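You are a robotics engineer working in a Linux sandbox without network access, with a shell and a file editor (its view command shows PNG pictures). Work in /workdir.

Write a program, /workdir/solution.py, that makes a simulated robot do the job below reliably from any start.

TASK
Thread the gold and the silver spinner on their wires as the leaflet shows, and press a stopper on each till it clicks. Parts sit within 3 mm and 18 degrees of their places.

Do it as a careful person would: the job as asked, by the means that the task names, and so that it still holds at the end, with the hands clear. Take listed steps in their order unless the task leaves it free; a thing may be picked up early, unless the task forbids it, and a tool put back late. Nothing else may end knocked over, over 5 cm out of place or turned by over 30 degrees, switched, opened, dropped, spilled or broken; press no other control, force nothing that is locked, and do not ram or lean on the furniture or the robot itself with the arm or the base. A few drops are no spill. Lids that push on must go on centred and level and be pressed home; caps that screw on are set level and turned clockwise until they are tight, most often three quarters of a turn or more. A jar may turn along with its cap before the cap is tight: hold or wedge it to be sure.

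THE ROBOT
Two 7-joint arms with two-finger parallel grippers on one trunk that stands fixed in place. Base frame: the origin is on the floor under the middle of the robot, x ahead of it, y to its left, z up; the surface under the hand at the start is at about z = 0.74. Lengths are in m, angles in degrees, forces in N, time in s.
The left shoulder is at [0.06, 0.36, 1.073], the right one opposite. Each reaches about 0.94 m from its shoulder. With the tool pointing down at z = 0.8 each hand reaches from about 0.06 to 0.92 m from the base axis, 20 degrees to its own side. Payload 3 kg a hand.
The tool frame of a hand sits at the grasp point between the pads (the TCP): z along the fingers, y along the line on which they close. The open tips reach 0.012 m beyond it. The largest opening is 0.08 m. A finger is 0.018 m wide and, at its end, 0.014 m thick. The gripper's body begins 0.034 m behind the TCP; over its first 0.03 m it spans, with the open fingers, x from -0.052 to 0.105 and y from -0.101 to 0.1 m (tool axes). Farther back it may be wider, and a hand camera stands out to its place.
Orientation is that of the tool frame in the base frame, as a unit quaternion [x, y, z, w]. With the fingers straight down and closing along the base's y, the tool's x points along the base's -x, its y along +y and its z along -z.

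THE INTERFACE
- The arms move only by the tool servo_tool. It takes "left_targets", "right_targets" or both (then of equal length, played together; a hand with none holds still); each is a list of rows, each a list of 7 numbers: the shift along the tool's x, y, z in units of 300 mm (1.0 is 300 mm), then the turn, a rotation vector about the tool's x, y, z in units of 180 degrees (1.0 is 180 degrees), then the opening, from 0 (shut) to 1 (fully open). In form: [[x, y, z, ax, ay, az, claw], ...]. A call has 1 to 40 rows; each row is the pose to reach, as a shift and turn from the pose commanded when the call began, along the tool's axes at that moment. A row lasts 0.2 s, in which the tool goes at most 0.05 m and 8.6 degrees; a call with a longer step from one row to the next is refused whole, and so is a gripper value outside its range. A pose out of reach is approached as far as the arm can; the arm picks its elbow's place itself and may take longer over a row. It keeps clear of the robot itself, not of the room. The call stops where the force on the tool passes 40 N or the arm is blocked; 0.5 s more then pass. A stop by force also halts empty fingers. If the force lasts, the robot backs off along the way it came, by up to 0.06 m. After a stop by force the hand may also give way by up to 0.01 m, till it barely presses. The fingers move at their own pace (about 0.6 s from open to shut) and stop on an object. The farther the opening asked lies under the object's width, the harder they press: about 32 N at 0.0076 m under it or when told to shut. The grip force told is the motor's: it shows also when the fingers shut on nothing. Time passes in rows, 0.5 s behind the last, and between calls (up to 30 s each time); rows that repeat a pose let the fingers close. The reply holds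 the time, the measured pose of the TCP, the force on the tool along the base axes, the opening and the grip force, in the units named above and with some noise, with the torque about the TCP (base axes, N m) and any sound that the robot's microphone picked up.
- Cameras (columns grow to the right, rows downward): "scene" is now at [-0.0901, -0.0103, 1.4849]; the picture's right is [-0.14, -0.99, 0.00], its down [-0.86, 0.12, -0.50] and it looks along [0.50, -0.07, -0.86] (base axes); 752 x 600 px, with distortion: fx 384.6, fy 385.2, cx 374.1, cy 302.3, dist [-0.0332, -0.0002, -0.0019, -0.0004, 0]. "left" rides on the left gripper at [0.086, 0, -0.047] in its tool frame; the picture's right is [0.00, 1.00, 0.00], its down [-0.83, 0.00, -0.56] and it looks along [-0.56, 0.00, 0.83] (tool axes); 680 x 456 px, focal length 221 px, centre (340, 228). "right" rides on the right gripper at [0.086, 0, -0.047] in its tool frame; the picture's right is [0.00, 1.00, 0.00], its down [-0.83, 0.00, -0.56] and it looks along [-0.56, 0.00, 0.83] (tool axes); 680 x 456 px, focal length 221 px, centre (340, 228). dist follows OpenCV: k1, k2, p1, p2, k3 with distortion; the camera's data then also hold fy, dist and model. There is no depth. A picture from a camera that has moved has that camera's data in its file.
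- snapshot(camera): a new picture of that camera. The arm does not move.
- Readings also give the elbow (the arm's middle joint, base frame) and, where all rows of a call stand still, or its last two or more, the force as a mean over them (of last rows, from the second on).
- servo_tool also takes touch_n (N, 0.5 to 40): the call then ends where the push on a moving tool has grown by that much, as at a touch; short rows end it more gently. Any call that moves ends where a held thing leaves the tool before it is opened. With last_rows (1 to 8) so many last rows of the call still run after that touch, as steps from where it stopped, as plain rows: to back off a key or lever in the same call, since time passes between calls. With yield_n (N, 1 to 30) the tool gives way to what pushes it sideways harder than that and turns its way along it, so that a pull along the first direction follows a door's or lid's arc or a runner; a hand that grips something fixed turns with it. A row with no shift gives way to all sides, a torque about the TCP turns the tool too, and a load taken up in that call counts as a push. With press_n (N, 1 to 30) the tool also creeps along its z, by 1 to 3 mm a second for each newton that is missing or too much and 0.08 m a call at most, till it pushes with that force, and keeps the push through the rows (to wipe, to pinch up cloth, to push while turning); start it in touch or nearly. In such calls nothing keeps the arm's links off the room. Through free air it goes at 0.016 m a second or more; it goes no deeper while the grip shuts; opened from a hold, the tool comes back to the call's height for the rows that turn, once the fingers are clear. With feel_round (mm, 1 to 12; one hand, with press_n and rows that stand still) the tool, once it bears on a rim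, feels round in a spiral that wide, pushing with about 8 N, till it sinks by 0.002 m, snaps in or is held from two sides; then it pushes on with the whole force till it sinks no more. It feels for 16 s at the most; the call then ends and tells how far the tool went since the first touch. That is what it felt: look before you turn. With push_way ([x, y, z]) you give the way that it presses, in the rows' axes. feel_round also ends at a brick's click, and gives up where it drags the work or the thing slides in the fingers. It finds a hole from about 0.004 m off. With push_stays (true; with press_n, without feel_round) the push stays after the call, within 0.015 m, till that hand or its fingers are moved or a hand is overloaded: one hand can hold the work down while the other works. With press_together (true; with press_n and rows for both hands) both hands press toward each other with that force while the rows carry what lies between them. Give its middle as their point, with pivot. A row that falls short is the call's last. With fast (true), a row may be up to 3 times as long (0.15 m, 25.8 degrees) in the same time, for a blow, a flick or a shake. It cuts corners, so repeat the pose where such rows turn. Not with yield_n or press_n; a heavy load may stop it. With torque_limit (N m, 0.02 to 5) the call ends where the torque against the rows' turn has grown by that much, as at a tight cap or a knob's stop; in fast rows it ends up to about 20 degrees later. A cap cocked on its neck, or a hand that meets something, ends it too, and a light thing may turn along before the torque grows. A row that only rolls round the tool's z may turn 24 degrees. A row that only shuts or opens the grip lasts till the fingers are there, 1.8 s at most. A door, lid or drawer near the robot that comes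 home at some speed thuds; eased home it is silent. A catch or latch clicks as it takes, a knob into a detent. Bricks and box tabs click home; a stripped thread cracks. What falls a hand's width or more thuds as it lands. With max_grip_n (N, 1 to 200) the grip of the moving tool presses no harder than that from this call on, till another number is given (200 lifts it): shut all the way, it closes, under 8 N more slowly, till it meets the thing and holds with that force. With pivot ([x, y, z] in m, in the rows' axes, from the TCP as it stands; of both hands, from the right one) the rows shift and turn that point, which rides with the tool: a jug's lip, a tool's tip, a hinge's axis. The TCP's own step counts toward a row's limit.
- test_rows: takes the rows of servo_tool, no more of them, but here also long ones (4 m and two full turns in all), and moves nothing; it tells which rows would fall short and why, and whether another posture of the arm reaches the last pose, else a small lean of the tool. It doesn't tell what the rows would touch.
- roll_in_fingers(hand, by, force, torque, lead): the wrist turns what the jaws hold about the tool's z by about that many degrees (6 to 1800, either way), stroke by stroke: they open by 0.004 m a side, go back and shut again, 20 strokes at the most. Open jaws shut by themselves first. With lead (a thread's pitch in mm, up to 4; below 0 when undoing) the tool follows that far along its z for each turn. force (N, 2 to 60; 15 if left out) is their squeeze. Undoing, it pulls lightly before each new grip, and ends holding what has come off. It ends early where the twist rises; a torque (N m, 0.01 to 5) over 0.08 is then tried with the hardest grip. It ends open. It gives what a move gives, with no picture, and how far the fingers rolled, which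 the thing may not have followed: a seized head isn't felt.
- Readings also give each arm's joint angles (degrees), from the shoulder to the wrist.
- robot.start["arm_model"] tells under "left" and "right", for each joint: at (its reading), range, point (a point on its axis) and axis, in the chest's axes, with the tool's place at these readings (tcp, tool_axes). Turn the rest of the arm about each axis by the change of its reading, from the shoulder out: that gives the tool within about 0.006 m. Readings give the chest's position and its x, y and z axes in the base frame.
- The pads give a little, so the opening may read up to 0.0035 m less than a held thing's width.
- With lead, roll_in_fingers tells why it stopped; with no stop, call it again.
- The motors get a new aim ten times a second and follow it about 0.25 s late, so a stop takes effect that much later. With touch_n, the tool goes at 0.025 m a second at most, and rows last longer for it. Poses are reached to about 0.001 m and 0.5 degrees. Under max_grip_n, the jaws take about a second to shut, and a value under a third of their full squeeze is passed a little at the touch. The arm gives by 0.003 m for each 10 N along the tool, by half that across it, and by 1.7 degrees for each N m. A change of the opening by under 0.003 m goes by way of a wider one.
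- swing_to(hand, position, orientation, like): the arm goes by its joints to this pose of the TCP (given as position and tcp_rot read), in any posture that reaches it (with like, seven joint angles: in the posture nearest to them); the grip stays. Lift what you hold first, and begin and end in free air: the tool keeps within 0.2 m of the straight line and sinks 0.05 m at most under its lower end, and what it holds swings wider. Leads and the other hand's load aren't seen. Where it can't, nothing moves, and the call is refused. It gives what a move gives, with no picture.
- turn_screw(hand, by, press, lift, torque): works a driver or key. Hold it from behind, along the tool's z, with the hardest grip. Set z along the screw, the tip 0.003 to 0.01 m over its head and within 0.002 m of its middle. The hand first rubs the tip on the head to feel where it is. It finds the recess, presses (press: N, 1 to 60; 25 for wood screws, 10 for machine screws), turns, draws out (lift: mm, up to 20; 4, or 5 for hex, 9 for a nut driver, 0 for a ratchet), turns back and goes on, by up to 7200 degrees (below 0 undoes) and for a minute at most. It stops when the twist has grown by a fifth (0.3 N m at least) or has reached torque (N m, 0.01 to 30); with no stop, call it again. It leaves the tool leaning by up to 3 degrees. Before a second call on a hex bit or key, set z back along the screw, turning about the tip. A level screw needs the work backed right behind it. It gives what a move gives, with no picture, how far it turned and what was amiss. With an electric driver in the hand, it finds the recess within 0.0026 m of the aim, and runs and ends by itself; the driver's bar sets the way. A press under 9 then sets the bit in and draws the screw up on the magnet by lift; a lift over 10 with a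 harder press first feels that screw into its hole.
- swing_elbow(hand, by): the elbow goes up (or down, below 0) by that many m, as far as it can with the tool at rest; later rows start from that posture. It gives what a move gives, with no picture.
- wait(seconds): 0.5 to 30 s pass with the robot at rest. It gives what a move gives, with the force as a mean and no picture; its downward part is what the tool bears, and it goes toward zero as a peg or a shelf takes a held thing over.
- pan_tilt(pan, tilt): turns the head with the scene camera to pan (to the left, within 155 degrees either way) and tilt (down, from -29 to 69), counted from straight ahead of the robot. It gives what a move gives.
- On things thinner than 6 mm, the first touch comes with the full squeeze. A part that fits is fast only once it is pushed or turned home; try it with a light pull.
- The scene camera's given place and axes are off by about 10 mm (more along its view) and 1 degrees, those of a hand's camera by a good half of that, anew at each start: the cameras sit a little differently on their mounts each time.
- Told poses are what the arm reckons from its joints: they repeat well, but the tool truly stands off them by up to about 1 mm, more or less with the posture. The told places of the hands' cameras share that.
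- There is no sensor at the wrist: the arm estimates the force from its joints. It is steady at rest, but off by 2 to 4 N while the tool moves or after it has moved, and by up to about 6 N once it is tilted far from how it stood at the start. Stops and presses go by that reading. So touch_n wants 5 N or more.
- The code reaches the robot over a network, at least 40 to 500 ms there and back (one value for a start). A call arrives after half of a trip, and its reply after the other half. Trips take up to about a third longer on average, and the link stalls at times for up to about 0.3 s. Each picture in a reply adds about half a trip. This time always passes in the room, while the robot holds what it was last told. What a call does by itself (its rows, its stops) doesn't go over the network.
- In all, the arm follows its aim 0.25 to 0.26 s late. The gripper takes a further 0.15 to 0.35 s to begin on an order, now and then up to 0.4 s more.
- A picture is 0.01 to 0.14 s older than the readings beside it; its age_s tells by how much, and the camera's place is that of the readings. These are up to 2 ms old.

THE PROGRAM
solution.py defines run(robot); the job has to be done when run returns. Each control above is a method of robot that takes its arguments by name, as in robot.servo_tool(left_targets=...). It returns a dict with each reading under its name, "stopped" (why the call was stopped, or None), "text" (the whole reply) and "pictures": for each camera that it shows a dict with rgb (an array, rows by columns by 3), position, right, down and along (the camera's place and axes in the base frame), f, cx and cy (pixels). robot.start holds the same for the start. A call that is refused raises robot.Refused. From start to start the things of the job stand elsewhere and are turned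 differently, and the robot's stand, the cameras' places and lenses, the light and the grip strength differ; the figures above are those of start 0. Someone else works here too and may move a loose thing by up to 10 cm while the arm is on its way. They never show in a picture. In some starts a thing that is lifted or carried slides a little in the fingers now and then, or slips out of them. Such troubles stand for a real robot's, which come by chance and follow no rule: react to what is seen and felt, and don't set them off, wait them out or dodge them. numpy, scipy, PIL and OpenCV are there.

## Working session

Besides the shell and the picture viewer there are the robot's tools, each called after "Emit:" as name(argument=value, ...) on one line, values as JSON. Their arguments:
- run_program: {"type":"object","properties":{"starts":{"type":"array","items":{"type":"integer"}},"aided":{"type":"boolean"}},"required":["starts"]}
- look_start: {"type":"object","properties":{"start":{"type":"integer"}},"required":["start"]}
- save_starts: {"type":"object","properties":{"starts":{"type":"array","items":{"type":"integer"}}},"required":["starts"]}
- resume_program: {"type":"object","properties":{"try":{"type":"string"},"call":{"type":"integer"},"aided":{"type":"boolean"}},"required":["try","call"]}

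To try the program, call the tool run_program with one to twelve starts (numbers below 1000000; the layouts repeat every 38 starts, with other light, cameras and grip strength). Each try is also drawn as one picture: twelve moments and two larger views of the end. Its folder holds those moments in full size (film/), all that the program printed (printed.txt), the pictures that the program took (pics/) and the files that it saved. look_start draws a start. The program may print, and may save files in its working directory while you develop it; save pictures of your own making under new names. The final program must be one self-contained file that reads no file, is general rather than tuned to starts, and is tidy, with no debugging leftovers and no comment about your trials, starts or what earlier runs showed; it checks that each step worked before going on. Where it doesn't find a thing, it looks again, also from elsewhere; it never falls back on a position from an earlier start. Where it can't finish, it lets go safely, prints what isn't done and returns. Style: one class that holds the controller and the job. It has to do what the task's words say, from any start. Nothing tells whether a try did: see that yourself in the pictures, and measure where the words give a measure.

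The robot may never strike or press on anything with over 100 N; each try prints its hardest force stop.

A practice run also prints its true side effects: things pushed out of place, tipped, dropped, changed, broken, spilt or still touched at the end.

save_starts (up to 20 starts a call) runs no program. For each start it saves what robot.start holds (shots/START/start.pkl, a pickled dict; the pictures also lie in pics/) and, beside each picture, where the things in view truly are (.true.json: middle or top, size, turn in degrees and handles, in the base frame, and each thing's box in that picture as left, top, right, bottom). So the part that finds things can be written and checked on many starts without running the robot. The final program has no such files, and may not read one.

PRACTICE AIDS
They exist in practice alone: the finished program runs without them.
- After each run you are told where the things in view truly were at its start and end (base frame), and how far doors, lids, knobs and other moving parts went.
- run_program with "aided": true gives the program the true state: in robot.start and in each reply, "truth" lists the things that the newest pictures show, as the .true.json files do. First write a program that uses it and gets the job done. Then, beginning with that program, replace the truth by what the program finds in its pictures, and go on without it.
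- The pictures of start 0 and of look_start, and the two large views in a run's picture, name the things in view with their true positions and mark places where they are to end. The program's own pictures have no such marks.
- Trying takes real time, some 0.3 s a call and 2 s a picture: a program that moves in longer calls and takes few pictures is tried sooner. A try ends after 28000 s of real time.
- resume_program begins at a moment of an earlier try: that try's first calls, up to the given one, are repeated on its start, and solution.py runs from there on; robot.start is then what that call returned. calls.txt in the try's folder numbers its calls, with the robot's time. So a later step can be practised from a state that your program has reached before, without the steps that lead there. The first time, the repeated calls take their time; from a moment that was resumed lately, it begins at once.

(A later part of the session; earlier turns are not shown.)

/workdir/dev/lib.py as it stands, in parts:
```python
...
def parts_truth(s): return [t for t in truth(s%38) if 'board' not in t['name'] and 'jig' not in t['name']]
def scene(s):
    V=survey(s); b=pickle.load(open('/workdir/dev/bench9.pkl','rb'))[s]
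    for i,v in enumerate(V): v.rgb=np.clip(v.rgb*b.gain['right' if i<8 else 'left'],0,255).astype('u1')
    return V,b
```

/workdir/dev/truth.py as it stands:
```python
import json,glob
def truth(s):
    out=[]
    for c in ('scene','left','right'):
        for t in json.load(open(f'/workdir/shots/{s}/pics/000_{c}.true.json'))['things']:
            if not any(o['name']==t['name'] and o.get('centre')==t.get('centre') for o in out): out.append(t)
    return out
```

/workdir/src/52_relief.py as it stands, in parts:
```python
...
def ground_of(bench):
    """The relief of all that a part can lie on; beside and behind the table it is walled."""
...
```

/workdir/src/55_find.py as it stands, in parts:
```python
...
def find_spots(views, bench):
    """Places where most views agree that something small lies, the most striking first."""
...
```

```bash
cd /workdir; cat src/27_parts.py src/30_vision.py
```

```text
# ---------------------------------------------------------------- the kit
# A part's frame has its origin in the middle of the bore, and z up along the bore as it sits on the wire.

def family(name, profile, form, mouths, tilts, leaf=np.empty((0, 3)), waist=0.0):
    """What parts of one form share. Mouths are the open ends (1 is the top), tilts the turns about y at
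    which such a part rests, and the waist is the height at which it is gripped."""
    core, half = turned([(1.5, profile[0][1]), *profile, (1.5, profile[-1][1])]), profile[-1][1]
    outside = sparse(np.vstack([core, leaf]), 80)
    middle = (outside.min(0) + outside.max(0)) / 2 * bool(len(leaf))
    inside = sparse(leaf if len(leaf) else core, 40)
    bores = [row for end in mouths for row in ring(1.6, end * (half - 0.9), (end * 90,) * 2, 10, least=0.6)]
    return Record(family=name, shape=form, core=core, leaf=leaf, mouths=mouths, tilts=tilts, waist=waist * MM,
                  detail=Record(**{**vars(form), "creases": np.vstack([form.creases, bores])}),
                  half=half * MM, radius=max(profile)[0] * MM, outside=outside, middle=middle,
                  inside=0.6 * inside + 0.4 * inside.mean(0), extent=np.linalg.norm(outside - middle, axis=1).max())


def bead(radius, half):
    profile = [(np.sqrt(radius ** 2 - z ** 2), z) for z in np.linspace(-half, half, 9)]
    return family("bead", profile, shape(ball=radius - 0.2), [1, -1], [0])


def body():
    profile = [(5.3, -13), (6.7, -11), (6.8, -8), (6.75, -4), (6.45, 0), (5.85, 4), (4.95, 8), (2.9, 13)]
    form = shape(ring(2.9, 13, (25, 90), 12) + ring(5.3, -13, (-20, -90), 14), flank(profile, 1.5),
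                 stripes=ring(6.7, -8, (0, 0), 28, least=0.15) + ring(6.7, -4, (0, 0), 28, least=0.15))
    return family("body", profile, form, [1, -1], [0, 90], waist=-5)


def stopper():
    form = shape(ring(4.1, 6.5, (45, 90), 14) + ring(5.9, 4.4, (0, 45), 18) + ring(5.9, -6.0, (0, -90), 18),
                 flank([(5.9, -5), (5.9, 4)], 1.5))
    return family("stopper", [(6, -6.5), (6, 4.4), (4.1, 6.5)], form, [-1], [0, 90, 180])


def leaf_points(angles, share=1.0):
    """Points round a blade's leaf in millimetres, at a share of its width."""
    return ([8.55, 0, 1.1] + np.outer(1 - np.cos(angles), [12.0, 0, -17.15])
            + np.outer(share * 11.93 * np.sin(angles) * (1 - 0.23 * np.cos(angles)), Y))


def blade():
    sleeve = [(3.9, -5.4), (3.9, 5.4)]
    rim = [row for a, b in itertools.pairwise(leaf_points(np.linspace(0.25, 2 * np.pi - 0.25, 49))) for row in line(a, b, 1)]
    form = shape(rim + ring(3.9, 5.4, (0, 90), 12) + ring(3.9, -5.4, (0, -90), 12), flank(sleeve, 2))
    leaf = [leaf_points(np.linspace(0, np.pi, 90), share) * MM for share in np.linspace(-1, 1, 35)]
    return family("blade", sleeve, form, [1, -1], [-40, 120], np.vstack([*leaf, block((4, -1, 0), (9, 1, 2), 0.7)]))


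def kind(name, its_family, colour):
    """A kind of part; its colour is its usual tint against the table."""
    return Record(name=f"{name} {its_family.family}", colour=np.array(colour), **vars(its_family))


LARGE, MIDDLE, SMALL, BODY, BLADE = bead(8, 7.4), bead(7, 6.4), bead(6, 5.3), body(), blade()
LEAF_WAIST, LEAF_WIDTH = np.array([23, 0, -19.5]) * MM, 24.5 * MM
WIRES = ("gold", "silver")
# The leaflet's steps: what goes on the gold wire and what on the silver one.
STEPS = [
    (kind("red", LARGE, (-0.8, 1.3, 0.9)), kind("green", LARGE, (-0.6, -0.8, 0.35))),
    (kind("brass", BODY, (-0.75, 0.3, 1.25)), kind("nickel", BODY, (-0.25, 0.05, 0.15))),
    (kind("yellow", MIDDLE, (-0.1, 0.2, 1.6)), kind("white", MIDDLE, (0.3, 0.0, 0.0))),
    (kind("black", SMALL, (-1.3, 0.15, 0.2)), kind("blue", SMALL, (-0.75, -0.3, -0.8))),
    (kind("gold", BLADE, (-0.45, 0.3, 1.35)), kind("silver", BLADE, (-0.1, 0.05, 0.1))),
    (kind("orange", SMALL, (-0.5, 0.8, 1.15)), kind("pink", SMALL, (-0.2, 0.7, 0.0))),
    (kind("grey", stopper(), (-0.3, 0.0, -0.1)),) * 2,
]


def on_wire(jig, wire, height, spin=0.0):
    """The pose of a part on a wire; at spin 0 (degrees) its x points outward, as a blade's has to."""
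    return jig @ pose(turn=rotation(np.pi * (1 - wire) * Z)) @ pose(WIRE_X * X + np.multiply.outer(height, Z), spun(spin))


def seat_height(step):
    """How high over the table the middle of a step's part ends."""
    if STEPS[step][0].family == "stopper":
        return WIRE_TIP - 2.5 * MM
    return CHUCK_TOP + sum(2 * sort.half for sort, _ in STEPS[:step]) + STEPS[step][0].half


# ---------------------------------------------------------------- fitting shapes to pictures
# A view: rgb, camera (pose; x right, y down, z along), f, centre, hidden (a mask), and the marks found in it.

DIRECTIONS = 12


def project(view, points):
    """Pixels and depths of points."""
    local = (points - place_of(view.camera)) @ turn_of(view.camera)
    depth = np.maximum(local[..., 2], 1e-3)
    return view.centre + view.f * local[..., :2] / depth[..., None], depth


def pixel_index(view, pixels):
    """Row and column of pixels, and whether they show the scene."""
    rows, columns = view.hidden.shape
    row = np.clip(np.rint(pixels[..., 1]), 0, rows - 1).astype(int)
    column = np.clip(np.rint(pixels[..., 0]), 0, columns - 1).astype(int)
    return row, column, ~view.hidden[row, column]


def grain_of(response):
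    size = np.linalg.norm(np.atleast_3d(response)[::2, ::2], axis=-1)
    return max(np.sqrt(np.mean(size[size <= np.percentile(size, 70)] ** 2)), 2.0)


def edge_field(smooth):
    """The strength and direction of steps in brightness and colour."""
    slopes = [cv2.Sobel(smooth, -1, *order) for order in ((1, 0), (0, 1))]
    opponents = np.float32([[0.58, 0.58, 0.58], [1.3, 0, -1.3], [0.75, -1.5, 0.75]]) / grain_of(slopes[0])
    across, down = (cv2.transform(slope, opponents) for slope in slopes)
    a, b = (across ** 2 - down ** 2).sum(2), 2 * (across * down).sum(2)
    return np.sqrt(np.hypot(a, b)), np.arctan2(b, a) / 2


def stripe_field(smooth):
    """The strength and direction of thin dark lines."""
    xx, xy, yy = (cv2.Sobel(smooth.sum(2), -1, *order) for order in ((2, 0), (1, 1), (0, 2)))
    return np.minimum(xx + yy, np.hypot(xx - yy, 2 * xy)).clip(0) / grain_of(xx), np.arctan2(2 * xy, xx - yy) / 2


def find_marks(rgb, field):
    """The crests of a field as rows of (column, row, weight) and, for each direction, a map of the nearest one."""
    strength, angle = field(cv2.GaussianBlur(rgb.astype(np.float32), (0, 0), 0.8))
    row, column = np.indices(strength.shape, dtype=np.float32)
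    cosine, sine = np.cos(angle), np.sin(angle)
    ahead, behind, far_ahead, far_behind = (
        cv2.remap(strength, column + step * cosine, row + step * sine, cv2.INTER_LINEAR) for step in (1, -1, 3, -3))
    crisp = strength - 1.3 * np.minimum(far_ahead, far_behind)
    peak = (strength > ahead) & (strength >= behind) & (crisp > 2.2)
    offset = 0.5 * (ahead - behind)[peak] / (2 * strength - ahead - behind)[peak]
    rows = np.stack([column[peak] + offset * cosine[peak], row[peak] + offset * sine[peak],
                     crisp[peak] / (crisp[peak] + 3)], 1)
    number = np.cumsum(peak).reshape(peak.shape)
    nearest = np.zeros((DIRECTIONS, *peak.shape), np.min_scalar_type(len(rows)))
    for k in range(DIRECTIONS):
        alike = peak & (np.abs(np.cos(angle - k * np.pi / DIRECTIONS)) > np.cos(21 * DEG))
        closest = ndimage.distance_transform_edt(~alike, return_distances=False, return_indices=True)
        nearest[k] = (number * alike)[tuple(closest)]
    return np.vstack([np.zeros(3), rows]), nearest


def nearest_marks(view, field, index):
    if field not in view.marks:
        view.marks[field] = find_marks(view.rgb, field)
    rows, nearest = view.marks[field]
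    return rows[nearest[tuple(index)]]


def match(form, poses, view, width):
    """Pairs a shape's outline with a view's marks; width is the reach of a pairing in pixels."""
    points, normals, seen = outline(form, poses, place_of(view.camera))
    pixels, depth = project(view, points)
    row, column, shown = pixel_index(view, pixels)
    flat = normals @ view.camera[:3, :2]
    length = np.linalg.norm(flat, axis=-1) + 1e-9
    direction = np.rint(np.arctan2(flat[..., 1], flat[..., 0]) * DIRECTIONS / np.pi).astype(int) % DIRECTIONS
    index = np.array([direction, row, column])
    marks = nearest_marks(view, edge_field, index)
    if form.stripes:
        marks[:, :form.stripes] = nearest_marks(view, stripe_field, index[..., :form.stripes])
    gap = marks[..., :2] - pixels
    miss = (gap * flat).sum(-1) / length
    aside = np.maximum((gap ** 2).sum(-1) - miss ** 2 - 0.5, 0)
    support = (seen & shown) * marks[..., 2] * np.exp(-(miss ** 2 + 0.5 * aside) / (2 * width ** 2))
    return Record(points=points, pull=normals * (view.f / (depth * length))[..., None], miss=miss,
                  support=support, seen=seen, shown=seen & shown)


def score(form, poses, views, width=0.8):
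    """The share of a shape's outline that the views bear out, for a batch of poses."""
    support, count = np.zeros(len(poses)), np.zeros(len(poses))
    for view in views:
        for start in range(0, len(poses), 500):
            batch = slice(start, start + 500)
            pairs = match(form, poses[batch], view, width)
            support[batch] += pairs.support.sum(1)
            count[batch] += pairs.shown.sum(1) + 0.1 * pairs.seen.sum(1) / len(views)
    return support / np.maximum(count, 1)


def refine(form, poses, views, slack, widths, anchors=None):
    """Draws a batch of poses onto the edges.

    slack holds the standard deviations of a pose about its anchor: three shifts and three turns.
    """
    anchors = poses if anchors is None else anchors
    stiffness = 1 / np.maximum(slack, 1e-6) ** 2
    for width in widths:
        drift = np.hstack([place_of(poses) - place_of(anchors),
                           rotation_vector(turn_of(poses) @ np.swapaxes(turn_of(anchors), -1, -2))])
        system, force = np.diag(stiffness) + np.zeros((len(poses), 6, 6)), -stiffness * drift
        for view in views:
            pairs = match(form, poses, view, width)
            slope = np.concatenate([pairs.pull, np.cross(pairs.points - place_of(poses)[:, None], pairs.pull)], -1)
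            weighted = np.swapaxes(slope * (pairs.support / width ** 2)[..., None], 1, 2)
            system = system + weighted @ slope
            force = force + (weighted @ pairs.miss[..., None])[..., 0]
        step = np.linalg.solve(system, force[..., None])[..., 0]
        poses = pose(place_of(poses) + step[:, :3], rotation(step[:, 3:]) @ turn_of(poses))
    return poses


def fit(form, guesses, views, slack, reach=3.0, keep=60):
    """The pose that explains the edges best, and its score; reach is how many pixels a guess may be off."""
    guesses = anchors = np.reshape(guesses, (-1, 4, 4))
    for width in np.geomspace(reach, 0.8, 4):
        if len(guesses) > keep:
            best = np.argsort(-score(form, guesses, views, width))[:keep]
            guesses, anchors = guesses[best], anchors[best]
        guesses = refine(form, guesses, views, slack, [width] * 3, anchors)
        keep = max(keep // 2, 4)
    scores = score(form, guesses, views)
    return guesses[scores.argmax()], scores.max()
```

```bash
cd /workdir; cat src/35_camera.py src/40_arm.py src/50_scene.py src/52_relief.py
```

```text
# ---------------------------------------------------------------- the hand cameras

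def told_camera(picture):
    axes = np.transpose([picture[name] for name in ("right", "down", "along")])
    return pose(picture["position"], rotation(rotation_vector(axes)))


def make_view(picture, tool, mount, opening):
    """A view from a hand camera's picture; mount is the camera's pose in the tool frame."""
    view = Record(rgb=picture["rgb"], camera=tool @ mount, tool=tool, f=picture["f"], marks={},
                  centre=np.array([picture["cx"], picture["cy"]]) - 0.5,
                  hidden=np.pad(np.zeros(np.subtract(picture["rgb"].shape[:2], 6), bool), 3, constant_values=True))
    for side in (-1, 1):
        pad, finger = grid([-9.5, 9.5], [-0.8, 14], [-6, 10.3]), grid([-11.5, 11.5], [12, 30], [-38])
        for corners in (pad, np.vstack([grid([-9.5, 9.5], [8, 15], [10.3]), finger])):
            view.hidden |= covered(view, apply(tool, (corners * MM + Y * opening / 2) * [1, side, 1]))
    view.hidden |= covered(view, apply(tool, grid([-22, 22], [-100, 100], [-35, -50]) * MM))
    return view


def covered(view, corners):
    """The mask of the pixels that a convex solid covers."""
    ends = np.array(list(itertools.combinations(corners, 2)))
    points = np.linspace(ends[:, 0], ends[:, 1], 12).reshape(-1, 3)
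    pixels, depth = project(view, points)
    mask = np.zeros(view.hidden.shape, np.uint8)
    if np.any(depth > 0.01):
        cv2.fillConvexPoly(mask, cv2.convexHull(np.rint(pixels[depth > 0.01]).astype(np.int32)), 1)
    return mask > 0


def window(view, centre, radius):
    """The part of a view that shows a ball of that radius, or None if it is out of the picture."""
    pixel, depth = project(view, centre)
    if not np.all((pixel > 0) & (pixel < view.hidden.shape[::-1])):
        return None
    half = radius * np.hypot(view.f, pixel - view.centre) / depth + 8
    (left, top), (right, bottom) = np.maximum(pixel - half, 0).astype(int), (pixel + half).astype(int)
    hidden = np.pad(view.hidden[top:bottom, left:right][2:-2, 2:-2], 2, constant_values=True)
    return Record(**{**vars(view), "rgb": view.rgb[top:bottom, left:right].copy(), "hidden": hidden,
                     "centre": view.centre - [left, top], "marks": {}})


def windows(views, centre, radius):
    return [part for view in views if (part := window(view, centre, radius))]


def seen_tcp(views, opening):
    """Where the TCP is in the camera's axes, from the pads, which stay sharp in the mean of the views."""
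    mean = Record(**{**vars(views[0]), "rgb": np.mean([view.rgb for view in views], axis=0),
                     "hidden": np.zeros_like(views[0].hidden), "marks": {}})
    guesses = shifted(mean.tool, grid(*[spaced(-24, 24, 2)] * 3) * MM)
    pads, _ = fit(pads_shape(opening), guesses, [mean], [5 * MM] * 3 + [DEG] * 3, reach=4, keep=200)
    return apply(inverse(mean.camera), place_of(pads))


def matching_spots(views):
    """Pairs of views that show the same spot, and the two rays to it in the cameras' axes."""
    sift = cv2.SIFT_create(contrastThreshold=0.02, enable_precise_upscale=True)
    spots = []
    for view in views:
        grey = (255 * (cv2.cvtColor(view.rgb, cv2.COLOR_RGB2GRAY) / 255) ** 0.6).astype(np.uint8)
        spots.append(sift.detectAndCompute(grey, cv2.erode(np.uint8(~view.hidden), np.ones((15, 15)))))
    matches = np.array([
        (i, j, *spots[i][0][best.queryIdx].pt, *spots[j][0][best.trainIdx].pt)
        for i, j in itertools.combinations(range(len(views)), 2) if min(len(spots[i][0]), len(spots[j][0])) > 2
        for best, second in cv2.BFMatcher().knnMatch(spots[i][1], spots[j][1], k=2)
        if best.distance < 0.75 * second.distance and spots[i][0][best.queryIdx].size < 8]).reshape(-1, 3, 2)
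    matches = matches[np.abs(matches[:, 1] - matches[:, 2]).max(1) > 3]
    return matches[:, 0].astype(int), np.insert((matches[:, 1:] - views[0].centre) / views[0].f, 2, 1, axis=2)


def true_mount(views, opening):
    """The camera's pose in the tool frame that puts the pads where they show and makes rays to one spot meet."""
    pairs, rays = matching_spots(views)
    tools, tcp = np.array([view.tool for view in views]), seen_tcp(views, opening)
    told = turn_of(inverse(views[0].tool) @ views[0].camera)

    def mount(twist):
        return pose(turn=told @ rotation(twist * DEG)) @ pose(-tcp)

    def misses(twist):
        cameras = (tools @ mount(twist))[pairs]
        sights = np.einsum("npij,npj->npi", turn_of(cameras), rays)
        planes = np.cross(np.diff(place_of(cameras), axis=1), sights[:, ::-1])
        slopes = np.einsum("npji,npj->npi", turn_of(cameras), planes)[..., :2]
        return np.append(views[0].f * (sights * planes)[:, 0].sum(1) / np.linalg.norm(slopes, axis=(1, 2)), twist / 4)

    twist = np.zeros(3)
    for scale in (2, 0.8, 0.4):
        twist = least_squares(misses, twist, loss="cauchy", f_scale=scale).x
    return mount(twist)


# ---------------------------------------------------------------- the arms

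SIDE = {"left": 1, "right": -1}
FINGERS_DOWN = np.diag([-1.0, 1.0, -1.0])


def attitude(yaw, pitch=0.0):
    """A tool turn, from degrees. At yaw 0 the camera is on the robot's side; pitch turns its gaze downward."""
    return rotation(np.multiply.outer(yaw, Z * DEG)) @ FINGERS_DOWN @ rotation(np.multiply.outer(pitch, Y * DEG))


def own_side(hand, x, y, z, yaw, pitch):
    """A tool pose given for the left hand, mirrored for the right one."""
    return pose([x, SIDE[hand] * y, z], attitude(SIDE[hand] * yaw, pitch))


def shoulder(hand):
    return np.array([0.06, 0.36 * SIDE[hand], 1.073])


def lean_and_yaw(hand, tool):
    """The tool's lean from straight down (a rotation vector), and its yaw within the wrist's range."""
    along = tool[:3, 2]
    lean = unit(np.cross(-Z, along)) * angle_between(-Z, along)
    across = rotation(-lean) @ tool[:3, 1]
    out = place_of(tool) - shoulder(hand)
    middle = np.arctan2(out[1], out[0]) - SIDE[hand] * 45 * DEG
    return lean, middle + (np.arctan2(-across[0], across[1]) - middle + np.pi) % (2 * np.pi) - np.pi


def way(hand, start, goal, step=0.045):
    """Evenly spaced tool poses after start up to goal, turning the way that the wrist can go."""
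    (lean0, yaw0), (lean1, yaw1) = lean_and_yaw(hand, start), lean_and_yaw(hand, goal)
    count = max(1, np.linalg.norm(place_of(goal) - place_of(start)) / step,
                (np.linalg.norm(lean1 - lean0) + abs(yaw1 - yaw0)) / (8.3 * DEG))
    share = np.linspace(0, 1, 1 + int(np.ceil(count)))[1:, None]
    return pose(place_of(start) + share * (place_of(goal) - place_of(start)),
                rotation(lean0 + share * (lean1 - lean0)) @ rotation((yaw0 + share * (yaw1 - yaw0)) * Z) @ FINGERS_DOWN)


def rows_for(start, poses, opening):
    steps = inverse(start) @ poses
    return np.column_stack([place_of(steps) / 0.3, rotation_vector(turn_of(steps)) / np.pi,
                            np.full(len(steps), opening / 0.08)]).tolist()


# ---------------------------------------------------------------- finding the fixtures

FLAT = [10 * MM, 10 * MM, 0, 0, 0, 3 * DEG]


def standing(xs, ys, yaws):
    """Poses on the table for all combinations of these places and yaws (in degrees)."""
    rows = grid(xs, ys, [TABLE], yaws)
    return pose(rows[:, :3], spun(rows[:, 3]))


def find_fixture(form, guesses, views):
    """Searches the two highest views for a large thing, then fits it to all."""
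    highest = sorted(views, key=lambda view: -view.camera[2, 3])[:2]
    rough, _ = fit(form, guesses, highest, FLAT, reach=5)
    return fit(form, shifted(rough, grid(spaced(-12, 12, 3), spaced(-12, 12, 3), [0]) * MM), views, FLAT, keep=10)


def find_fixtures(views):
    """The table, the leaflet and the left and the right board, or None if one of them doesn't show."""
    found = [find_fixture(TABLE_SHAPE, standing(spaced(0.45, 1.0, 0.01), spaced(-0.3, 0.3, 0.01), [-3, 0, 3]), views)]
    x, y, _ = place_of(found[0][0])
    found.append(find_fixture(LEAFLET_SHAPE, standing(x + spaced(0.05, 0.3, 0.012), y + spaced(-0.2, 0.2, 0.012),
                                                      spaced(-108, -72, 3)), views))
    for side in (1, -1):
        found.append(find_fixture(BOARD_SHAPE, standing(x + spaced(-0.18, 0.15, 0.012), y + side * spaced(0.1, 0.42, 0.012),
                                                        spaced(-120, -60, 6)), views))
    (table, leaflet, *boards), scores = zip(*found)
    return Record(table=table, leaflet=leaflet, boards=boards, scores=scores) if min(scores) > 0.3 else None


def table_white(views, table):
    """The gains that make the table grey in these views."""
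    points = apply(table, grid(spaced(-0.38, 0.1, 0.02), spaced(-0.5, 0.5, 0.02), [0]))
    colours = np.vstack([colours_at(view, points) for view in views]) + 1
    return np.nanmedian(colours.mean(1, keepdims=True) / colours, axis=0)


def colours_at(view, points):
    """The colours that points have in a view; NaN where they are hidden."""
    pixels = project(view, points)[0]
    layers = [ndimage.map_coordinates(view.rgb[..., k], [pixels[..., 1], pixels[..., 0]], np.float32, order=1)
              for k in range(3)]
    return np.where(pixel_index(view, pixels)[2][..., None], np.stack(layers, -1), np.nan)


def tint(colours):
    """Log lightness, redness and yellowness."""
    return np.log(colours + np.float32(4)) @ np.float32([[0.35, 1, 0.5], [0.5, -1, 0.5], [0.15, 0, -1]])


def label_guesses(view):
    """Poses of the jig that would put its gold label on a yellow patch of the view."""
    _, red, yellow = np.moveaxis(tint(cv2.blur(view.rgb, (3, 3))), -1, 0)
    mask = cv2.morphologyEx(np.uint8((yellow > 0.7) & (red < 0.5) & ~view.hidden), cv2.MORPH_CLOSE, np.ones((5, 5)))
    _, _, stats, centres = cv2.connectedComponentsWithStats(mask)
    rays = np.insert((centres[1:] - view.centre) / view.f, 2, 1, axis=1) @ turn_of(view.camera).T
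    depths = (TABLE + 25 * MM - view.camera[2, 3]) / rays[:, 2]
    areas = stats[1:, cv2.CC_STAT_AREA] * (depths / view.f / MM) ** 2
    labels = (place_of(view.camera) + depths[:, None] * rays)[(depths > 0) & (areas > 200) & (areas < 3000)]
    turns = spun(np.arange(0, 360, 4))
    offsets = pose(grid(spaced(43, 67, 4), [25.4], [-25]) * MM)
    return (pose(labels[:, None, None], turns[:, None]) @ offsets).reshape(-1, 4, 4)


def find_jig(view, form=JIG_SHAPE):
    """The jig's pose and score from one view."""
    guesses = label_guesses(view)
    return fit(form, guesses, [view], FLAT, reach=4) if len(guesses) else (None, 0.0)


# ---------------------------------------------------------------- the bench as a relief
# A relief holds, for each square millimetre of the floor plan, how many millimetres things rise over the table.

RELIEF_ORIGIN, RELIEF_SIZE, WALL = np.array([0.0, -0.9]), (1300, 1800), 255
PIN, COLLAR = turned([(1.3, 0), (0, 0)]), turned([(4, 15), (0, 15)])


def cells(points):
    index = np.clip(np.rint((points[..., :2] - RELIEF_ORIGIN) / MM).astype(np.int32), 0, np.subtract(RELIEF_SIZE, 1))
    return index[..., 0], index[..., 1]


def heaped(relief, clouds):
    """The relief with clouds of points heaped on it."""
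    relief = relief.copy()
    for points in clouds:
        np.maximum.at(relief, cells(points), np.uint8(np.clip(np.rint((points[..., 2] - TABLE) / MM), 0, WALL)))
    return relief


def headroom(relief, points):
    """How far the lowest of some points is over the relief."""
    level = relief[cells(points)]
    return np.min(points[..., 2] - TABLE - np.where(level == WALL, 1.0, level * MM), axis=-1)


def peg_tops(bench):
    return np.vstack([apply(board, PEGS * [mirror, 1, 1] * MM) for board, mirror in zip(bench.boards, (-1, 1))])


def ground_of(bench):
    """The relief of all that a part can lie on; beside and behind the table it is walled."""
    relief = np.full(RELIEF_SIZE, WALL, np.uint8)
    corners = apply(bench.table, [(-1.2, -0.6, 0), (0.4, -0.6, 0), (0.4, 0.6, 0), (-1.2, 0.6, 0)])
    cv2.fillConvexPoly(relief, np.transpose(cells(corners)[::-1]).astype(np.int32), 0)
    sheet = block((-212, 0, 0), (212, 0, 320), 0.7) @ np.array([X, Y, LEAFLET_UP])
    return heaped(relief, [apply(bench.leaflet, sheet), apply(bench.jig, block((-100, -37.5, 25), (100, 37.5, 25), 0.7)),
                           apply(np.array(bench.boards), block((-100, -90, 9), (100, 90, 9), 0.7)),
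                           COLLAR + peg_tops(bench)[:, None] * [1, 1, 0] + TABLE * Z])


def obstacles(bench, clouds, wires=(0, 1)):
    """Reliefs of the bench with its pegs, wires and further clouds, widened by each of the hand's margins."""
    tops = peg_tops(bench)[:, None]
    posts = tops[tops[:, 0, 2] > TABLE + 50 * MM] + turned([(3.5, -14), (0, -14)])
    chucks = [apply(on_wire(bench.jig, wire, CHUCK_TOP), turned([(9.5, 0), (0, 0)])) for wire in (0, 1)]
    tips = [apply(on_wire(bench.jig, wire, WIRE_TIP), PIN) for wire in wires]
    relief = heaped(bench.ground, [PIN + tops, posts, *chucks, *tips, *clouds])
    return {margin: cv2.dilate(relief, cv2.getStructuringElement(cv2.MORPH_ELLIPSE, (2 * margin + 1,) * 2))
            for margin in (1, 3, 6, 14)}
```

```bash
cd /workdir; cat src/55_find.py dev/lib.py dev/part1.py dev/exp2.py dev/mont.py
```

```text
# ---------------------------------------------------------------- finding the parts
# A sighting holds a part's sort and pose, and a rating of how well the views bear it out.

def cloud_of(sighting):
    return apply(sighting.pose, np.vstack([sighting.sort.core, sighting.sort.leaf]))


def middle_of(sighting):
    return apply(sighting.pose, sighting.sort.middle)


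def find_spots(views, bench):
    """Places where most views agree that something small lies, the most striking first."""
    xs, ys = spaced(-0.39, 0.39, 2 * MM), spaced(-0.59, 0.59, 2 * MM)
    points = apply(bench.table, grid(xs, ys, [0])).reshape(len(xs), len(ys), 3)
    points[..., 2] = TABLE + (bench.ground[cells(points)] + 7.0) * MM
    layers = []
    for view in views:
        colours = colours_at(view, points)
        colours[np.linalg.norm(points - place_of(view.camera), axis=-1) > 0.55] = np.nan
        nearest = ndimage.distance_transform_edt(np.isnan(colours[..., 0]), return_distances=False, return_indices=True)
        usual = cv2.medianBlur(np.uint8(np.nan_to_num(colours[tuple(nearest)])), 25)
        layers.append(np.linalg.norm(tint(colours) - tint(usual), axis=-1))
    count = np.isfinite(layers).sum(0)
    agreed = np.take_along_axis(np.sort(layers, axis=0), count[None] * 2 // 5, axis=0)[0]
    contrast = cv2.GaussianBlur(np.nan_to_num(agreed) * (count > 1), (0, 0), 1.7)
    strokes = [cv2.line(np.zeros((33, 33), np.uint8), 16 - end, 16 + end, 1)
               for end in np.rint(16 * spun(np.arange(0, 180, 7.5))[:, :2, 0]).astype(int)]
    contrast -= np.max([cv2.morphologyEx(contrast, cv2.MORPH_OPEN, stroke) for stroke in strokes], axis=0)
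    open_ground = (apply(inverse(bench.leaflet), points)[..., 1] < -4 * MM) | (bench.ground[cells(points)] == 0)
    peaks = (contrast == cv2.dilate(contrast, np.ones((7, 7)))) & (contrast > 0.05) & open_ground
    return points[peaks][np.argsort(-contrast[peaks])[:60]]


def nearest_windows(views, centre, radius, count):
    """Windows on a place from the closest views that show it."""
    showing = [view for view in views if pixel_index(view, project(view, centre)[0])[2]]
    showing.sort(key=lambda view: np.linalg.norm(place_of(view.camera) - centre))
    return windows(showing[:count], centre, radius)


def circle(radius, count):
    return radius * spun(np.arange(count) * 360 / count) @ X


def tints_at(points, centre, radius, views):
    """The tints of points, with their lightness counted from that of a circle round them."""
    return np.nanmedian([tint(colours_at(view, points)) - np.nanmedian(tint(colours_at(view, centre + circle(radius, 16)))[:, 0]) * X
                         for view in views], axis=0)


def off_colour(sort, tints):
    """The squared distance of tints from a sort's, in units of their usual spread."""
    spread = [0.25, 0.1, 0.14] + 0.15 * np.abs(sort.colour)
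    return np.nan_to_num(np.sum(((tints - sort.colour) / spread) ** 2, axis=-1), nan=50)


def bore_evidence(sort, frames, views):
    """How dark the bore shows where a batch of poses puts it; below zero if it ought to show and doesn't."""
    total = np.zeros(len(frames))
    for view, end in itertools.product(views, sort.mouths):
        hole, lip = (tint(colours_at(view, apply(frames, circle(radius * MM, 8) + end * (sort.half - depth * MM) * Z)))[..., 0]
                     for radius, depth in ((0.8, 0.7), (3.3, 0.2)))
        facing = end * np.sum(frames[:, :3, 2] * unit(place_of(view.camera) - place_of(frames)), axis=1)
        total += np.clip(2.5 * facing - 0.6, 0, 1) * np.nan_to_num(np.tanh(np.percentile(lip, 35, axis=1) - hole.mean(1)) - 0.15)
    return total / len(views)


def rest_poses(sort, tilt, places, ground, step=12):
    """Poses in which a part lies at a tilt with its middle over these places."""
    turns = spun(np.arange(0, 360, step if tilt % 180 else 360)) @ rotation(tilt * DEG * Y)
    frames = (pose(places[:, None], turns) @ pose(-sort.middle)).reshape(-1, 4, 4)
    return shifted(frames, -np.outer(headroom(ground, apply(frames, sort.outside)), Z))


def rated(sort, frame, outline_score, views):
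    colour = np.nanmedian(tints_at(apply(frame, sort.inside), apply(frame, sort.middle), sort.extent + 8 * MM, views), axis=0)
    return Record(sort=sort, pose=frame, rating=outline_score - 0.02 * off_colour(sort, colour), colour=colour)


def sight(sort, spot, views, ground, spread):
    """The best sighting of a resting part within spread of a spot."""
    pixel = min(project(view, spot)[1] / view.f for view in views)
    step = sort.extent / 6 + MM
    places = spot + grid(*[spaced(-spread, spread, step)] * 2, [0])
    options = []
    for tilt in sort.tilts:
        slack = [4 * MM, 4 * MM, *((3 * MM, 0.3, 0.3) if len(sort.leaf) else (0.6 * MM, 0, 0)), 0.2]
        frame, outline_score = fit(sort.shape, rest_poses(sort, tilt, places, ground), views, slack,
                                   reach=max(0.6 * step / pixel, 1.5), keep=40)
        afloat = abs(headroom(ground, apply(frame, sort.outside))) / MM
        outline_score -= 0.02 * max(afloat - 3, 0)
        options.append((outline_score + bore_evidence(sort, frame[None], views)[0] / 2 + 0.04 * (tilt == sort.tilts[0]),
                        frame, outline_score))
    return rated(sort, *max(options, key=lambda option: option[0])[1:], views)


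def overlap(one, other):
    """Whether two sightings claim the same room."""
    first, second = (apply(sighting.pose, sighting.sort.inside) for sighting in (one, other))
    return np.linalg.norm(first[:, None, :2] - second[:, :2], axis=-1).min() < 2 * MM or (
        np.linalg.norm((place_of(one.pose) - place_of(other.pose))[:2]) < 7 * MM)


def find_parts(sorts, views, bench, refuted):
    """Sightings for as many of the sorts as show; refuted sightings count against their like."""
    candidates = []
    for spot in find_spots(views, bench):
        near = nearest_windows(views, spot, 45 * MM, 4)
        tints = tints_at(spot + grid(*[spaced(-6, 6, 3)] * 2, [0, 6]) * MM, spot, 25 * MM, near)
        candidates += [sight(sort, spot, near, bench.ground, 6 * MM + sort.extent / 2)
                       for sort in {sort.name: sort for sort in sorts}.values() if off_colour(sort, tints).min() < 6]

    def merit(sighting):
        doubt = sum(old.sort is sighting.sort and overlap(old, sighting) for old in refuted)
        return sighting.rating + 8 * sighting.sort.extent - 0.1 * doubt

    find_parts.candidates = candidates
    wanted, found = [sort.name for sort in sorts], []
    for sighting in sorted(candidates, key=merit, reverse=True):
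        if sighting.sort.name in wanted and merit(sighting) > 0.3 and not any(overlap(sighting, other) for other in found):
            wanted.remove(sighting.sort.name)
            found.append(sighting)
    return found


import sys,glob,pickle,time,os
sys.path.insert(0,'/workdir/dev')
from mont import *
from truth import truth
for f in sorted(glob.glob('/workdir/src/[0-8]*.py')): exec(compile(open(f).read(),f,'exec'))
np.set_printoptions(precision=2,suppress=True,linewidth=200)
def draw(view,items,centre=None,r=40,s=5,gam=.65,ry=None):
    ry=ry or r
    if centre is None: centre=place_of(items[0][1])
    c=np.rint(np.clip(project(view,centre)[0],-500,1500))
    im=np.ascontiguousarray(crop(view.rgb,c[0],c[1],r,s,ry,gam=gam))
    for (form,P),col in zip(items,[(0,255,0),(0,200,255),(255,255,0)]*9):
        m=match(form,P[None],view,.8); px=project(view,m.points[0])[0]
        for q,sh,su in zip(px,m.shown[0],m.support[0]):
            if sh: cv2.circle(im,tuple(np.rint(((q-c+[r,ry]+.5)*s-.5)*16).astype(int).tolist()),20,col if su>.3 else (255,0,0),-1,cv2.LINE_AA,4)
    return im
def label(im,t):
    im=np.ascontiguousarray(im)
    for k,l in enumerate(str(t).split('\n')): cv2.putText(im,l,(3,13+14*k),0,.42,(255,255,0),1,cv2.LINE_AA)
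    return im
def mk(rgb,cam):
    h=np.ones((456,680),bool); h[3:-3,3:-3]=0
    return Record(rgb=rgb,camera=cam,f=220.8,centre=np.array([339.5,227.5]),hidden=h,edges=None)
def fit_dims(maker,q,groups,sd,slack=[.01]*3+[.3]*3,widths=(2,2,1.5,1.5,1,1,.8,.8,.7,.7)):
    """groups: list of [pose, views]"""
    q=np.array(q,float); q0=q.copy(); n=len(q); sd=np.broadcast_to(sd,n)
    for wd in widths:
        H=np.diag(1/sd**2); b=-(q-q0)/sd**2; keep=[]
        f=maker(q); fs=[maker(q+d*1e-3) for d in np.eye(n)]
        for g in groups:
            A=[]
            for v in g[1]:
                m=match(f,g[0][None],v,wd); p=m.pull[0]; pts=m.points[0]
                Jq=np.array([((outline(k,g[0][None],place_of(v.camera))[0][0]-pts)*p*1e3).sum(1) for k in fs]).T
                A.append(np.c_[p,np.cross(pts-place_of(g[0]),p),Jq,m.miss[0]]*m.support[0][:,None]**.5)
            A=np.vstack(A); N=A.T@A; Pi=np.linalg.inv(N[:6,:6]+np.diag(1/np.maximum(g[2] if len(g)>2 else slack,1e-6)**2))
            S=N[6:,6:]-N[6:,:6]@Pi@N[:6,6:]; H+=S[:-1,:-1]; b+=S[:-1,-1]; keep.append((Pi,N))
        d=np.linalg.solve(H,b); q+=d
        for g,(Pi,N) in zip(groups,keep):
            s=Pi@(N[:6,-1]-N[:6,6:-1]@d); g[0]=pose(place_of(g[0])+s[:3],rotation(s[3:])@turn_of(g[0]))
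    print('q',q,'sd',np.sqrt(np.diag(np.linalg.inv(H)))*.4)
    return q
def tilt(P): return angle_between(P[:3,2],Z)/DEG
def pic(rgb,cam): return dict(rgb=rgb,position=cam[:3,3],right=cam[:3,0],down=cam[:3,1],along=cam[:3,2],f=220.8,cx=340,cy=228)
def p6(M): return np.r_[place_of(M)*1e3,rotation_vector(turn_of(M))/DEG]
S12=[0,3,4,6,7,11,15,16,21,22,25,29]
NOM=pose([.086,0,-.047],rotation(np.array([-26.79,-26.79,87.06])*DEG))
def survey(s,C=None):
    L=pickle.load(open(f'/workdir/runs/009_start{s}/log.pkl','rb')); C=pickle.load(open('/workdir/dev/cal9b.pkl','rb')) if C is None else C
    off={h:np.mean([place_of(l[4])-place_of(l[3]@inverse(NOM)) for l in L if l[0]==h],0) for h in SIDE}
    return [make_view(pic(l[2],l[3]),shifted(l[3]@inverse(NOM),off[l[0]]),C.get((s,l[0]),NOM),l[5]) for l in L]
def run8():
    x=np.array([-0.16,6.05,2.35,0.18,0.03,0.02]); C=pickle.load(open('/workdir/dev/cal9b.pkl','rb'))[0,'right']
    W={'a':.035,'b':.035,'done':.035,'body':.035}
    return [make_view(pic(l[1],l[2]),l[3],C,W.get(l[0],.0146 if i<17 else .0108)) for i,l in enumerate(pickle.load(open('/workdir/runs/008_start0/log.pkl','rb')))]
import warnings; warnings.simplefilter('ignore',RuntimeWarning)
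KIND={k.name:k for st in STEPS for k in st}
def kind_of(t): return KIND[t['name'].replace('spinner ','').replace('wire ','')]
def parts_truth(s): return [t for t in truth(s%38) if 'board' not in t['name'] and 'jig' not in t['name']]
def scene(s):
    V=survey(s); b=pickle.load(open('/workdir/dev/bench9.pkl','rb'))[s]
    for i,v in enumerate(V): v.rgb=np.clip(v.rgb*b.gain['right' if i<8 else 'left'],0,255).astype('u1')
    return V,b
exec(open('/workdir/dev/lib.py').read())
for s in eval(sys.argv[1]):
    V,b=scene(s); t0=time.time(); b.ground=ground_of(b); F=find_parts([k for st in STEPS for k in st],V,b,[]); T=parts_truth(s); o=[]
    def true(f): return min(np.linalg.norm(middle_of(f)-t['centre']) for t in T if kind_of(t) is f.sort)<.007
    for k in KIND.values():
        C=[c for c in find_parts.candidates if c.sort is k]; good=[f.rating for f in F if f.sort is k and true(f)]
        bad=max([c.rating for c in C if not true(c) and not any(overlap(c,f) for f in F if true(f))],default=0)
        if len(good)<1+(k.family=='stopper'): o.append('MISS %s true %.2f bad %.2f'%(k.name,max([c.rating for c in C if true(c)],default=0),bad))
        elif min(good)-bad<.2: o.append('%s %.2f/%.2f'%(k.name,min(good),bad))
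    for f in F:
        t=min(T,key=lambda t:np.linalg.norm(middle_of(f)-t['centre']))
        if f.sort.family!='bead' and abs(tilt(f.pose)-t['tilt'])>8: o.append('TILT %s %d/%d'%(f.sort.name,tilt(f.pose),t['tilt']))
    print(s,len(find_parts.candidates),'%.0fs'%(time.time()-t0),'; '.join(o),flush=True)
    pickle.dump([(f.sort.name,f.pose) for f in F],open(f'dev/found{s}.pkl','wb'))
import sys,pickle
np.set_printoptions(precision=2,suppress=True,linewidth=200)
PARK=(.36,.36,1.17,0,0)
SURVEY=[(.50,.20,1.10,0,10),(.52,.32,.95,0,25),(.68,.33,.93,-80,25),(.70,.30,.93,-10,10),(.68,.15,.94,-60,-10),(.70,.08,.93,0,15),(.55,.12,.94,50,0),(.50,.12,.96,0,30)]
class E:
    def __init__(s,robot): s.r=robot; s.last=robot.start; s.op={'left':.08,'right':.08}; s.log=[]; s.h='right'
    def tool(s): return pose(s.last[s.h+'_position'],Rotation.from_quat(s.last[s.h+'_tcp_rot']).as_matrix())
    def move(s,G,op=None,step=.045,hold=0,**kw):
        if op is not None: s.op[s.h]=op
        rows=rows_for(s.tool(),way(s.h,s.tool(),G,step),s.op[s.h])
        s.last=L=s.r.servo_tool(**{s.h+'_targets':rows+rows[-1:]*hold},**kw)
        e=(place_of(s.tool())-place_of(G))*1e3
        if L['stopped'] or abs(e).max()>4: print('STOP',s.h,place_of(G),e,L['stopped'])
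    def look(s,tag):
        p=s.r.snapshot(camera=s.h)['pictures'][s.h]
        cam=pose(p['position'],Rotation.from_matrix(np.array([p[k] for k in ('right','down','along')]).T).as_matrix())
        s.log.append((s.h,tag,p['rgb'],cam,s.tool(),s.last[s.h+'_gripper_width'],s.last[s.h+'_joint angles']))
def run(robot):
    s=E(robot)
    s.h='left'; s.move(own_side(s.h,*PARK))
    for s.h in ('right','left'):
        for p in SURVEY: s.move(own_side(s.h,*p)); s.look('survey')
        if s.h=='right': s.move(own_side(s.h,*PARK))
    pickle.dump(s.log,open('log.pkl','wb'))
import sys,cv2,numpy as np
def mont(ims,cols,out='/workdir/dev/m.png'):
    h=max(i.shape[0] for i in ims); w=max(i.shape[1] for i in ims)
    rows=(len(ims)+cols-1)//cols
    W=np.zeros((rows*h,cols*w,3),np.uint8)
    for k,i in enumerate(ims):
        if i.ndim==2: i=np.dstack([i]*3)
        W[k//cols*h:k//cols*h+i.shape[0],k%cols*w:k%cols*w+i.shape[1]]=np.clip(i,0,255)
    cv2.imwrite(out,W[...,::-1])
def rd(p): return cv2.imread(p)[...,::-1].copy()
def crop(im,x,y,r,s,ry=None,gam=1):
    ry=ry or r
    c=cv2.getRectSubPix(np.ascontiguousarray(im),(2*r,2*ry),(round(x)-.5,round(y)-.5))
    c=cv2.resize(c,None,fx=s,fy=s,interpolation=cv2.INTER_CUBIC)
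    return (255*(c/255.)**gam).astype(np.uint8)
if __name__=='__main__':
    mont([rd(p) for p in sys.argv[2:]],int(sys.argv[1]))
```

```bash
cd /workdir; sed -i "s/.replace('wire ','')/.replace('wire ','grey ')/" dev/lib.py; cat dev/truth.py; export OMP_NUM_THREADS=1; (timeout 560 python dev/part1.py 'S12[:6]' > /tmp/a.txt 2>&1 & timeout 560 python dev/part1.py 'S12[6:]' > /tmp/b.txt 2>&1; wait); cat /tmp/a.txt /tmp/b.txt; python -c "
exec(open('dev/lib.py').read())
for t in truth(3): print(t)"
```

```text
import json,glob
def truth(s):
    out=[]
    for c in ('scene','left','right'):
        for t in json.load(open(f'/workdir/shots/{s}/pics/000_{c}.true.json'))['things']:
            if not any(o['name']==t['name'] and o.get('centre')==t.get('centre') for o in out): out.append(t)
    return out
0 284 165s nickel body 0.46/0.26
3 293 149s silver blade 0.46/0.33
4 292 113s silver blade 0.53/0.41; grey stopper 0.40/0.36
6 291 93s nickel body 0.45/0.32; silver blade 0.43/0.41; grey stopper 0.45/0.32
15 279 166s silver blade 0.36/0.27; grey stopper 0.35/0.16
16 311 142s white bead 0.46/0.30; silver blade 0.51/0.38
21 277 137s nickel body 0.41/0.24; silver blade 0.51/0.44
22 276 106s silver blade 0.40/0.30; grey stopper 0.44/0.26
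{'name': 'spinner jig', 'centre': [0.704, -0.129, 0.811], 'size': [0.2, 0.075, 0.143], 'yaw': 4.0, 'tilt': 0, 'foot_top_z': [0.74, 0.883], 'box': [363, 290, 397, 339]}
{'name': 'red bead', 'centre': [0.82, 0.29, 0.747], 'size': [0.016, 0.016, 0.015], 'yaw': 162.0, 'tilt': 0, 'foot_top_z': [0.74, 0.755]}
{'name': 'brass spinner body', 'centre': [0.841, -0.108, 0.753], 'size': [0.014, 0.014, 0.026], 'yaw': -109.0, 'tilt': 0, 'foot_top_z': [0.74, 0.766]}
{'name': 'yellow bead', 'centre': [0.782, -0.036, 0.746], 'size': [0.014, 0.014, 0.013], 'yaw': 37.0, 'tilt': 0, 'foot_top_z': [0.74, 0.753]}
{'name': 'black bead', 'centre': [0.776, 0.062, 0.76], 'size': [0.012, 0.012, 0.01], 'yaw': 87.0, 'tilt': 0, 'foot_top_z': [0.755, 0.765]}
{'name': 'gold spinner blade', 'centre': [0.869, 0.035, 0.747], 'size': [0.035, 0.024, 0.04], 'yaw': 114.0, 'tilt': 120, 'foot_top_z': [0.719, 0.774], 'box': [322, 283, 334, 292]}
{'name': 'orange bead', 'centre': [0.71, 0.126, 0.76], 'size': [0.012, 0.012, 0.01], 'yaw': 87.0, 'tilt': 0, 'foot_top_z': [0.755, 0.765]}
{'name': 'green bead', 'centre': [0.636, -0.28, 0.747], 'size': [0.016, 0.016, 0.015], 'yaw': -7.0, 'tilt': 0, 'foot_top_z': [0.74, 0.755]}
{'name': 'nickel spinner body', 'centre': [0.688, -0.199, 0.746], 'size': [0.014, 0.014, 0.026], 'yaw': -154.0, 'tilt': 90, 'foot_top_z': [0.737, 0.756], 'box': [397, 313, 404, 318]}
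{'name': 'white bead', 'centre': [0.658, -0.376, 0.755], 'size': [0.014, 0.014, 0.013], 'yaw': 5.0, 'tilt': 0, 'foot_top_z': [0.749, 0.762]}
{'name': 'blue bead', 'centre': [0.804, -0.284, 0.76], 'size': [0.012, 0.012, 0.01], 'yaw': -97.0, 'tilt': 0, 'foot_top_z': [0.755, 0.765]}
{'name': 'silver spinner blade', 'centre': [0.694, -0.43, 0.75], 'size': [0.035, 0.024, 0.04], 'yaw': -61.0, 'tilt': 30, 'foot_top_z': [0.722, 0.777], 'box': [463, 304, 473, 310]}
{'name': 'pink bead', 'centre': [0.727, -0.335, 0.76], 'size': [0.012, 0.012, 0.01], 'yaw': -97.0, 'tilt': 0, 'foot_top_z': [0.755, 0.765]}
{'name': 'wire stopper', 'centre': [0.875, 0.137, 0.746], 'size': [0.012, 0.012, 0.013], 'yaw': -150.0, 'tilt': 0, 'foot_top_z': [0.74, 0.753]}
{'name': 'wire stopper', 'centre': [0.86, -0.194, 0.746], 'size': [0.012, 0.012, 0.013], 'yaw': -71.0, 'tilt': 0, 'foot_top_z': [0.74, 0.753]}
{'name': 'silver spinner board', 'centre': [0.752, -0.338, 0.769], 'size': [0.2, 0.18, 0.059], 'yaw': -97.0, 'tilt': 0, 'foot_top_z': [0.74, 0.799], 'box': [406, 281, 470, 319]}
```

```bash
cd /workdir; export OMP_NUM_THREADS=1; cat > dev/part2.py <<'E'
exec(open('/workdir/dev/lib.py').read())
for s in eval(sys.argv[1]):
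    V,b=scene(s); t0=time.time(); b.ground=ground_of(b); S=find_spots(V,b); T=parts_truth(s)
    print(s,'%.0fs'%(time.time()-t0),len(S),[(lambda d:'%d:%d'%(d.argmin(),d.min()*1e3))(np.linalg.norm((S-t['centre'])[:,:2],axis=1)) for t in T],flush=True)
E
(python dev/part2.py S12 > /tmp/a.txt &  python -m cProfile -s tottime dev/part1.py [7] | head -25; wait); cat /tmp/a.txt | tr -d "',"
```

```text
7 279 133s MISS gold blade true 0.08 bad 0.09; silver blade 0.43/0.25; grey stopper 0.27/0.22; TILT gold blade 48/0
         21035044 function calls (21015389 primitive calls) in 133.976 seconds

   Ordered by: internal time

   ncalls  tottime  percall  cumtime  percall filename:lineno(function)
   413305   29.487    0.000   29.487    0.000 {method 'reduce' of 'numpy.ufunc' objects}
    39346   20.483    0.001   58.017    0.001 20_shapes.py:49(outline)
    39346   14.714    0.000  115.850    0.003 30_vision.py:70(match)
    51420    9.416    0.000    9.495    0.000 30_vision.py:7(project)
    49682    9.049    0.000   12.782    0.000 30_vision.py:63(nearest_marks)
   143024    7.290    0.000   14.665    0.000 numeric.py:1556(cross)
    58794    6.522    0.000    6.822    0.000 10_head.py:64(apply)
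    50002    2.681    0.000    4.293    0.000 30_vision.py:14(pixel_index)
     2088    2.453    0.001   32.028    0.015 30_vision.py:102(refine)
   146647    2.436    0.000   12.856    0.000 _linalg.py:2623(norm)
   869892    2.379    0.000    3.704    0.000 numeric.py:1420(normalize_axis_tuple)
    88451    2.326    0.000    8.646    0.000 10_head.py:23(unit)
     5680    2.076    0.000    2.076    0.000 {built-in method scipy.ndimage._nd_image.euclidean_feature_transform}
   432574    1.715    0.000    6.179    0.000 numeric.py:1482(moveaxis)
   205210    1.699    0.000    1.713    0.000 _methods.py:98(_clip)
   455593    1.645    0.000    1.645    0.000 {method 'astype' of 'numpy.ndarray' objects}
     1051    0.962    0.001    1.591    0.002 52_relief.py:8(cells)
      472    0.801    0.002    3.733    0.008 30_vision.py:42(find_marks)
     1044    0.657    0.001    2.294    0.002 52_relief.py:21(headroom)
0 2s 60 [0:2 2:0 5:3 6:1 1:7 7:0 3:2 18:2 17:1 4:2 15:9 9:0 22:1 11:3]
3 2s 60 [0:3 1:1 3:2 7:1 2:16 6:0 5:3 33:6 32:12 4:0 49:11 13:1 10:6 9:6]
4 2s 60 [0:2 1:0 3:2 6:1 5:3 9:1 2:4 15:6 22:1 4:1 8:11 13:1 14:7 10:5]
6 2s 60 [1:1 2:1 3:2 6:1 0:4 7:0 5:0 17:2 22:0 4:0 8:7 10:2 13:4 12:6]
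7 2s 60 [0:0 1:1 5:1 6:0 2:12 8:1 3:3 14:2 16:2 4:0 9:12 10:0 15:4 19:2]
11 2s 60 [0:0 2:1 4:1 7:0 1:12 8:0 6:3 14:3 30:1 5:1 17:14 12:1 9:4 19:5]
15 2s 60 [0:1 1:0 6:1 7:1 2:16 8:1 4:4 23:4 20:0 5:1 25:6 13:1 14:4 9:7]
16 2s 59 [1:3 2:0 8:1 6:3 0:2 7:0 4:2 21:12 13:1 3:1 11:12 12:2 9:6 17:5]
21 2s 60 [1:1 2:1 3:3 5:1 0:8 7:1 4:1 20:3 19:0 6:1 13:5 12:1 21:5 11:5]
22 1s 58 [0:1 1:0 3:2 9:2 6:4 8:2 4:1 16:3 26:1 7:1 15:21 13:1 11:5 23:4]
25 1s 60 [0:0 3:1 4:1 9:0 1:3 8:1 5:4 24:2 16:0 6:0 7:12 11:0 20:2 10:8]
29 1s 60 [1:3 5:2 4:2 7:1 0:17 10:1 2:3 11:8 33:1 3:0 6:9 12:2 20:4 17:6]
```

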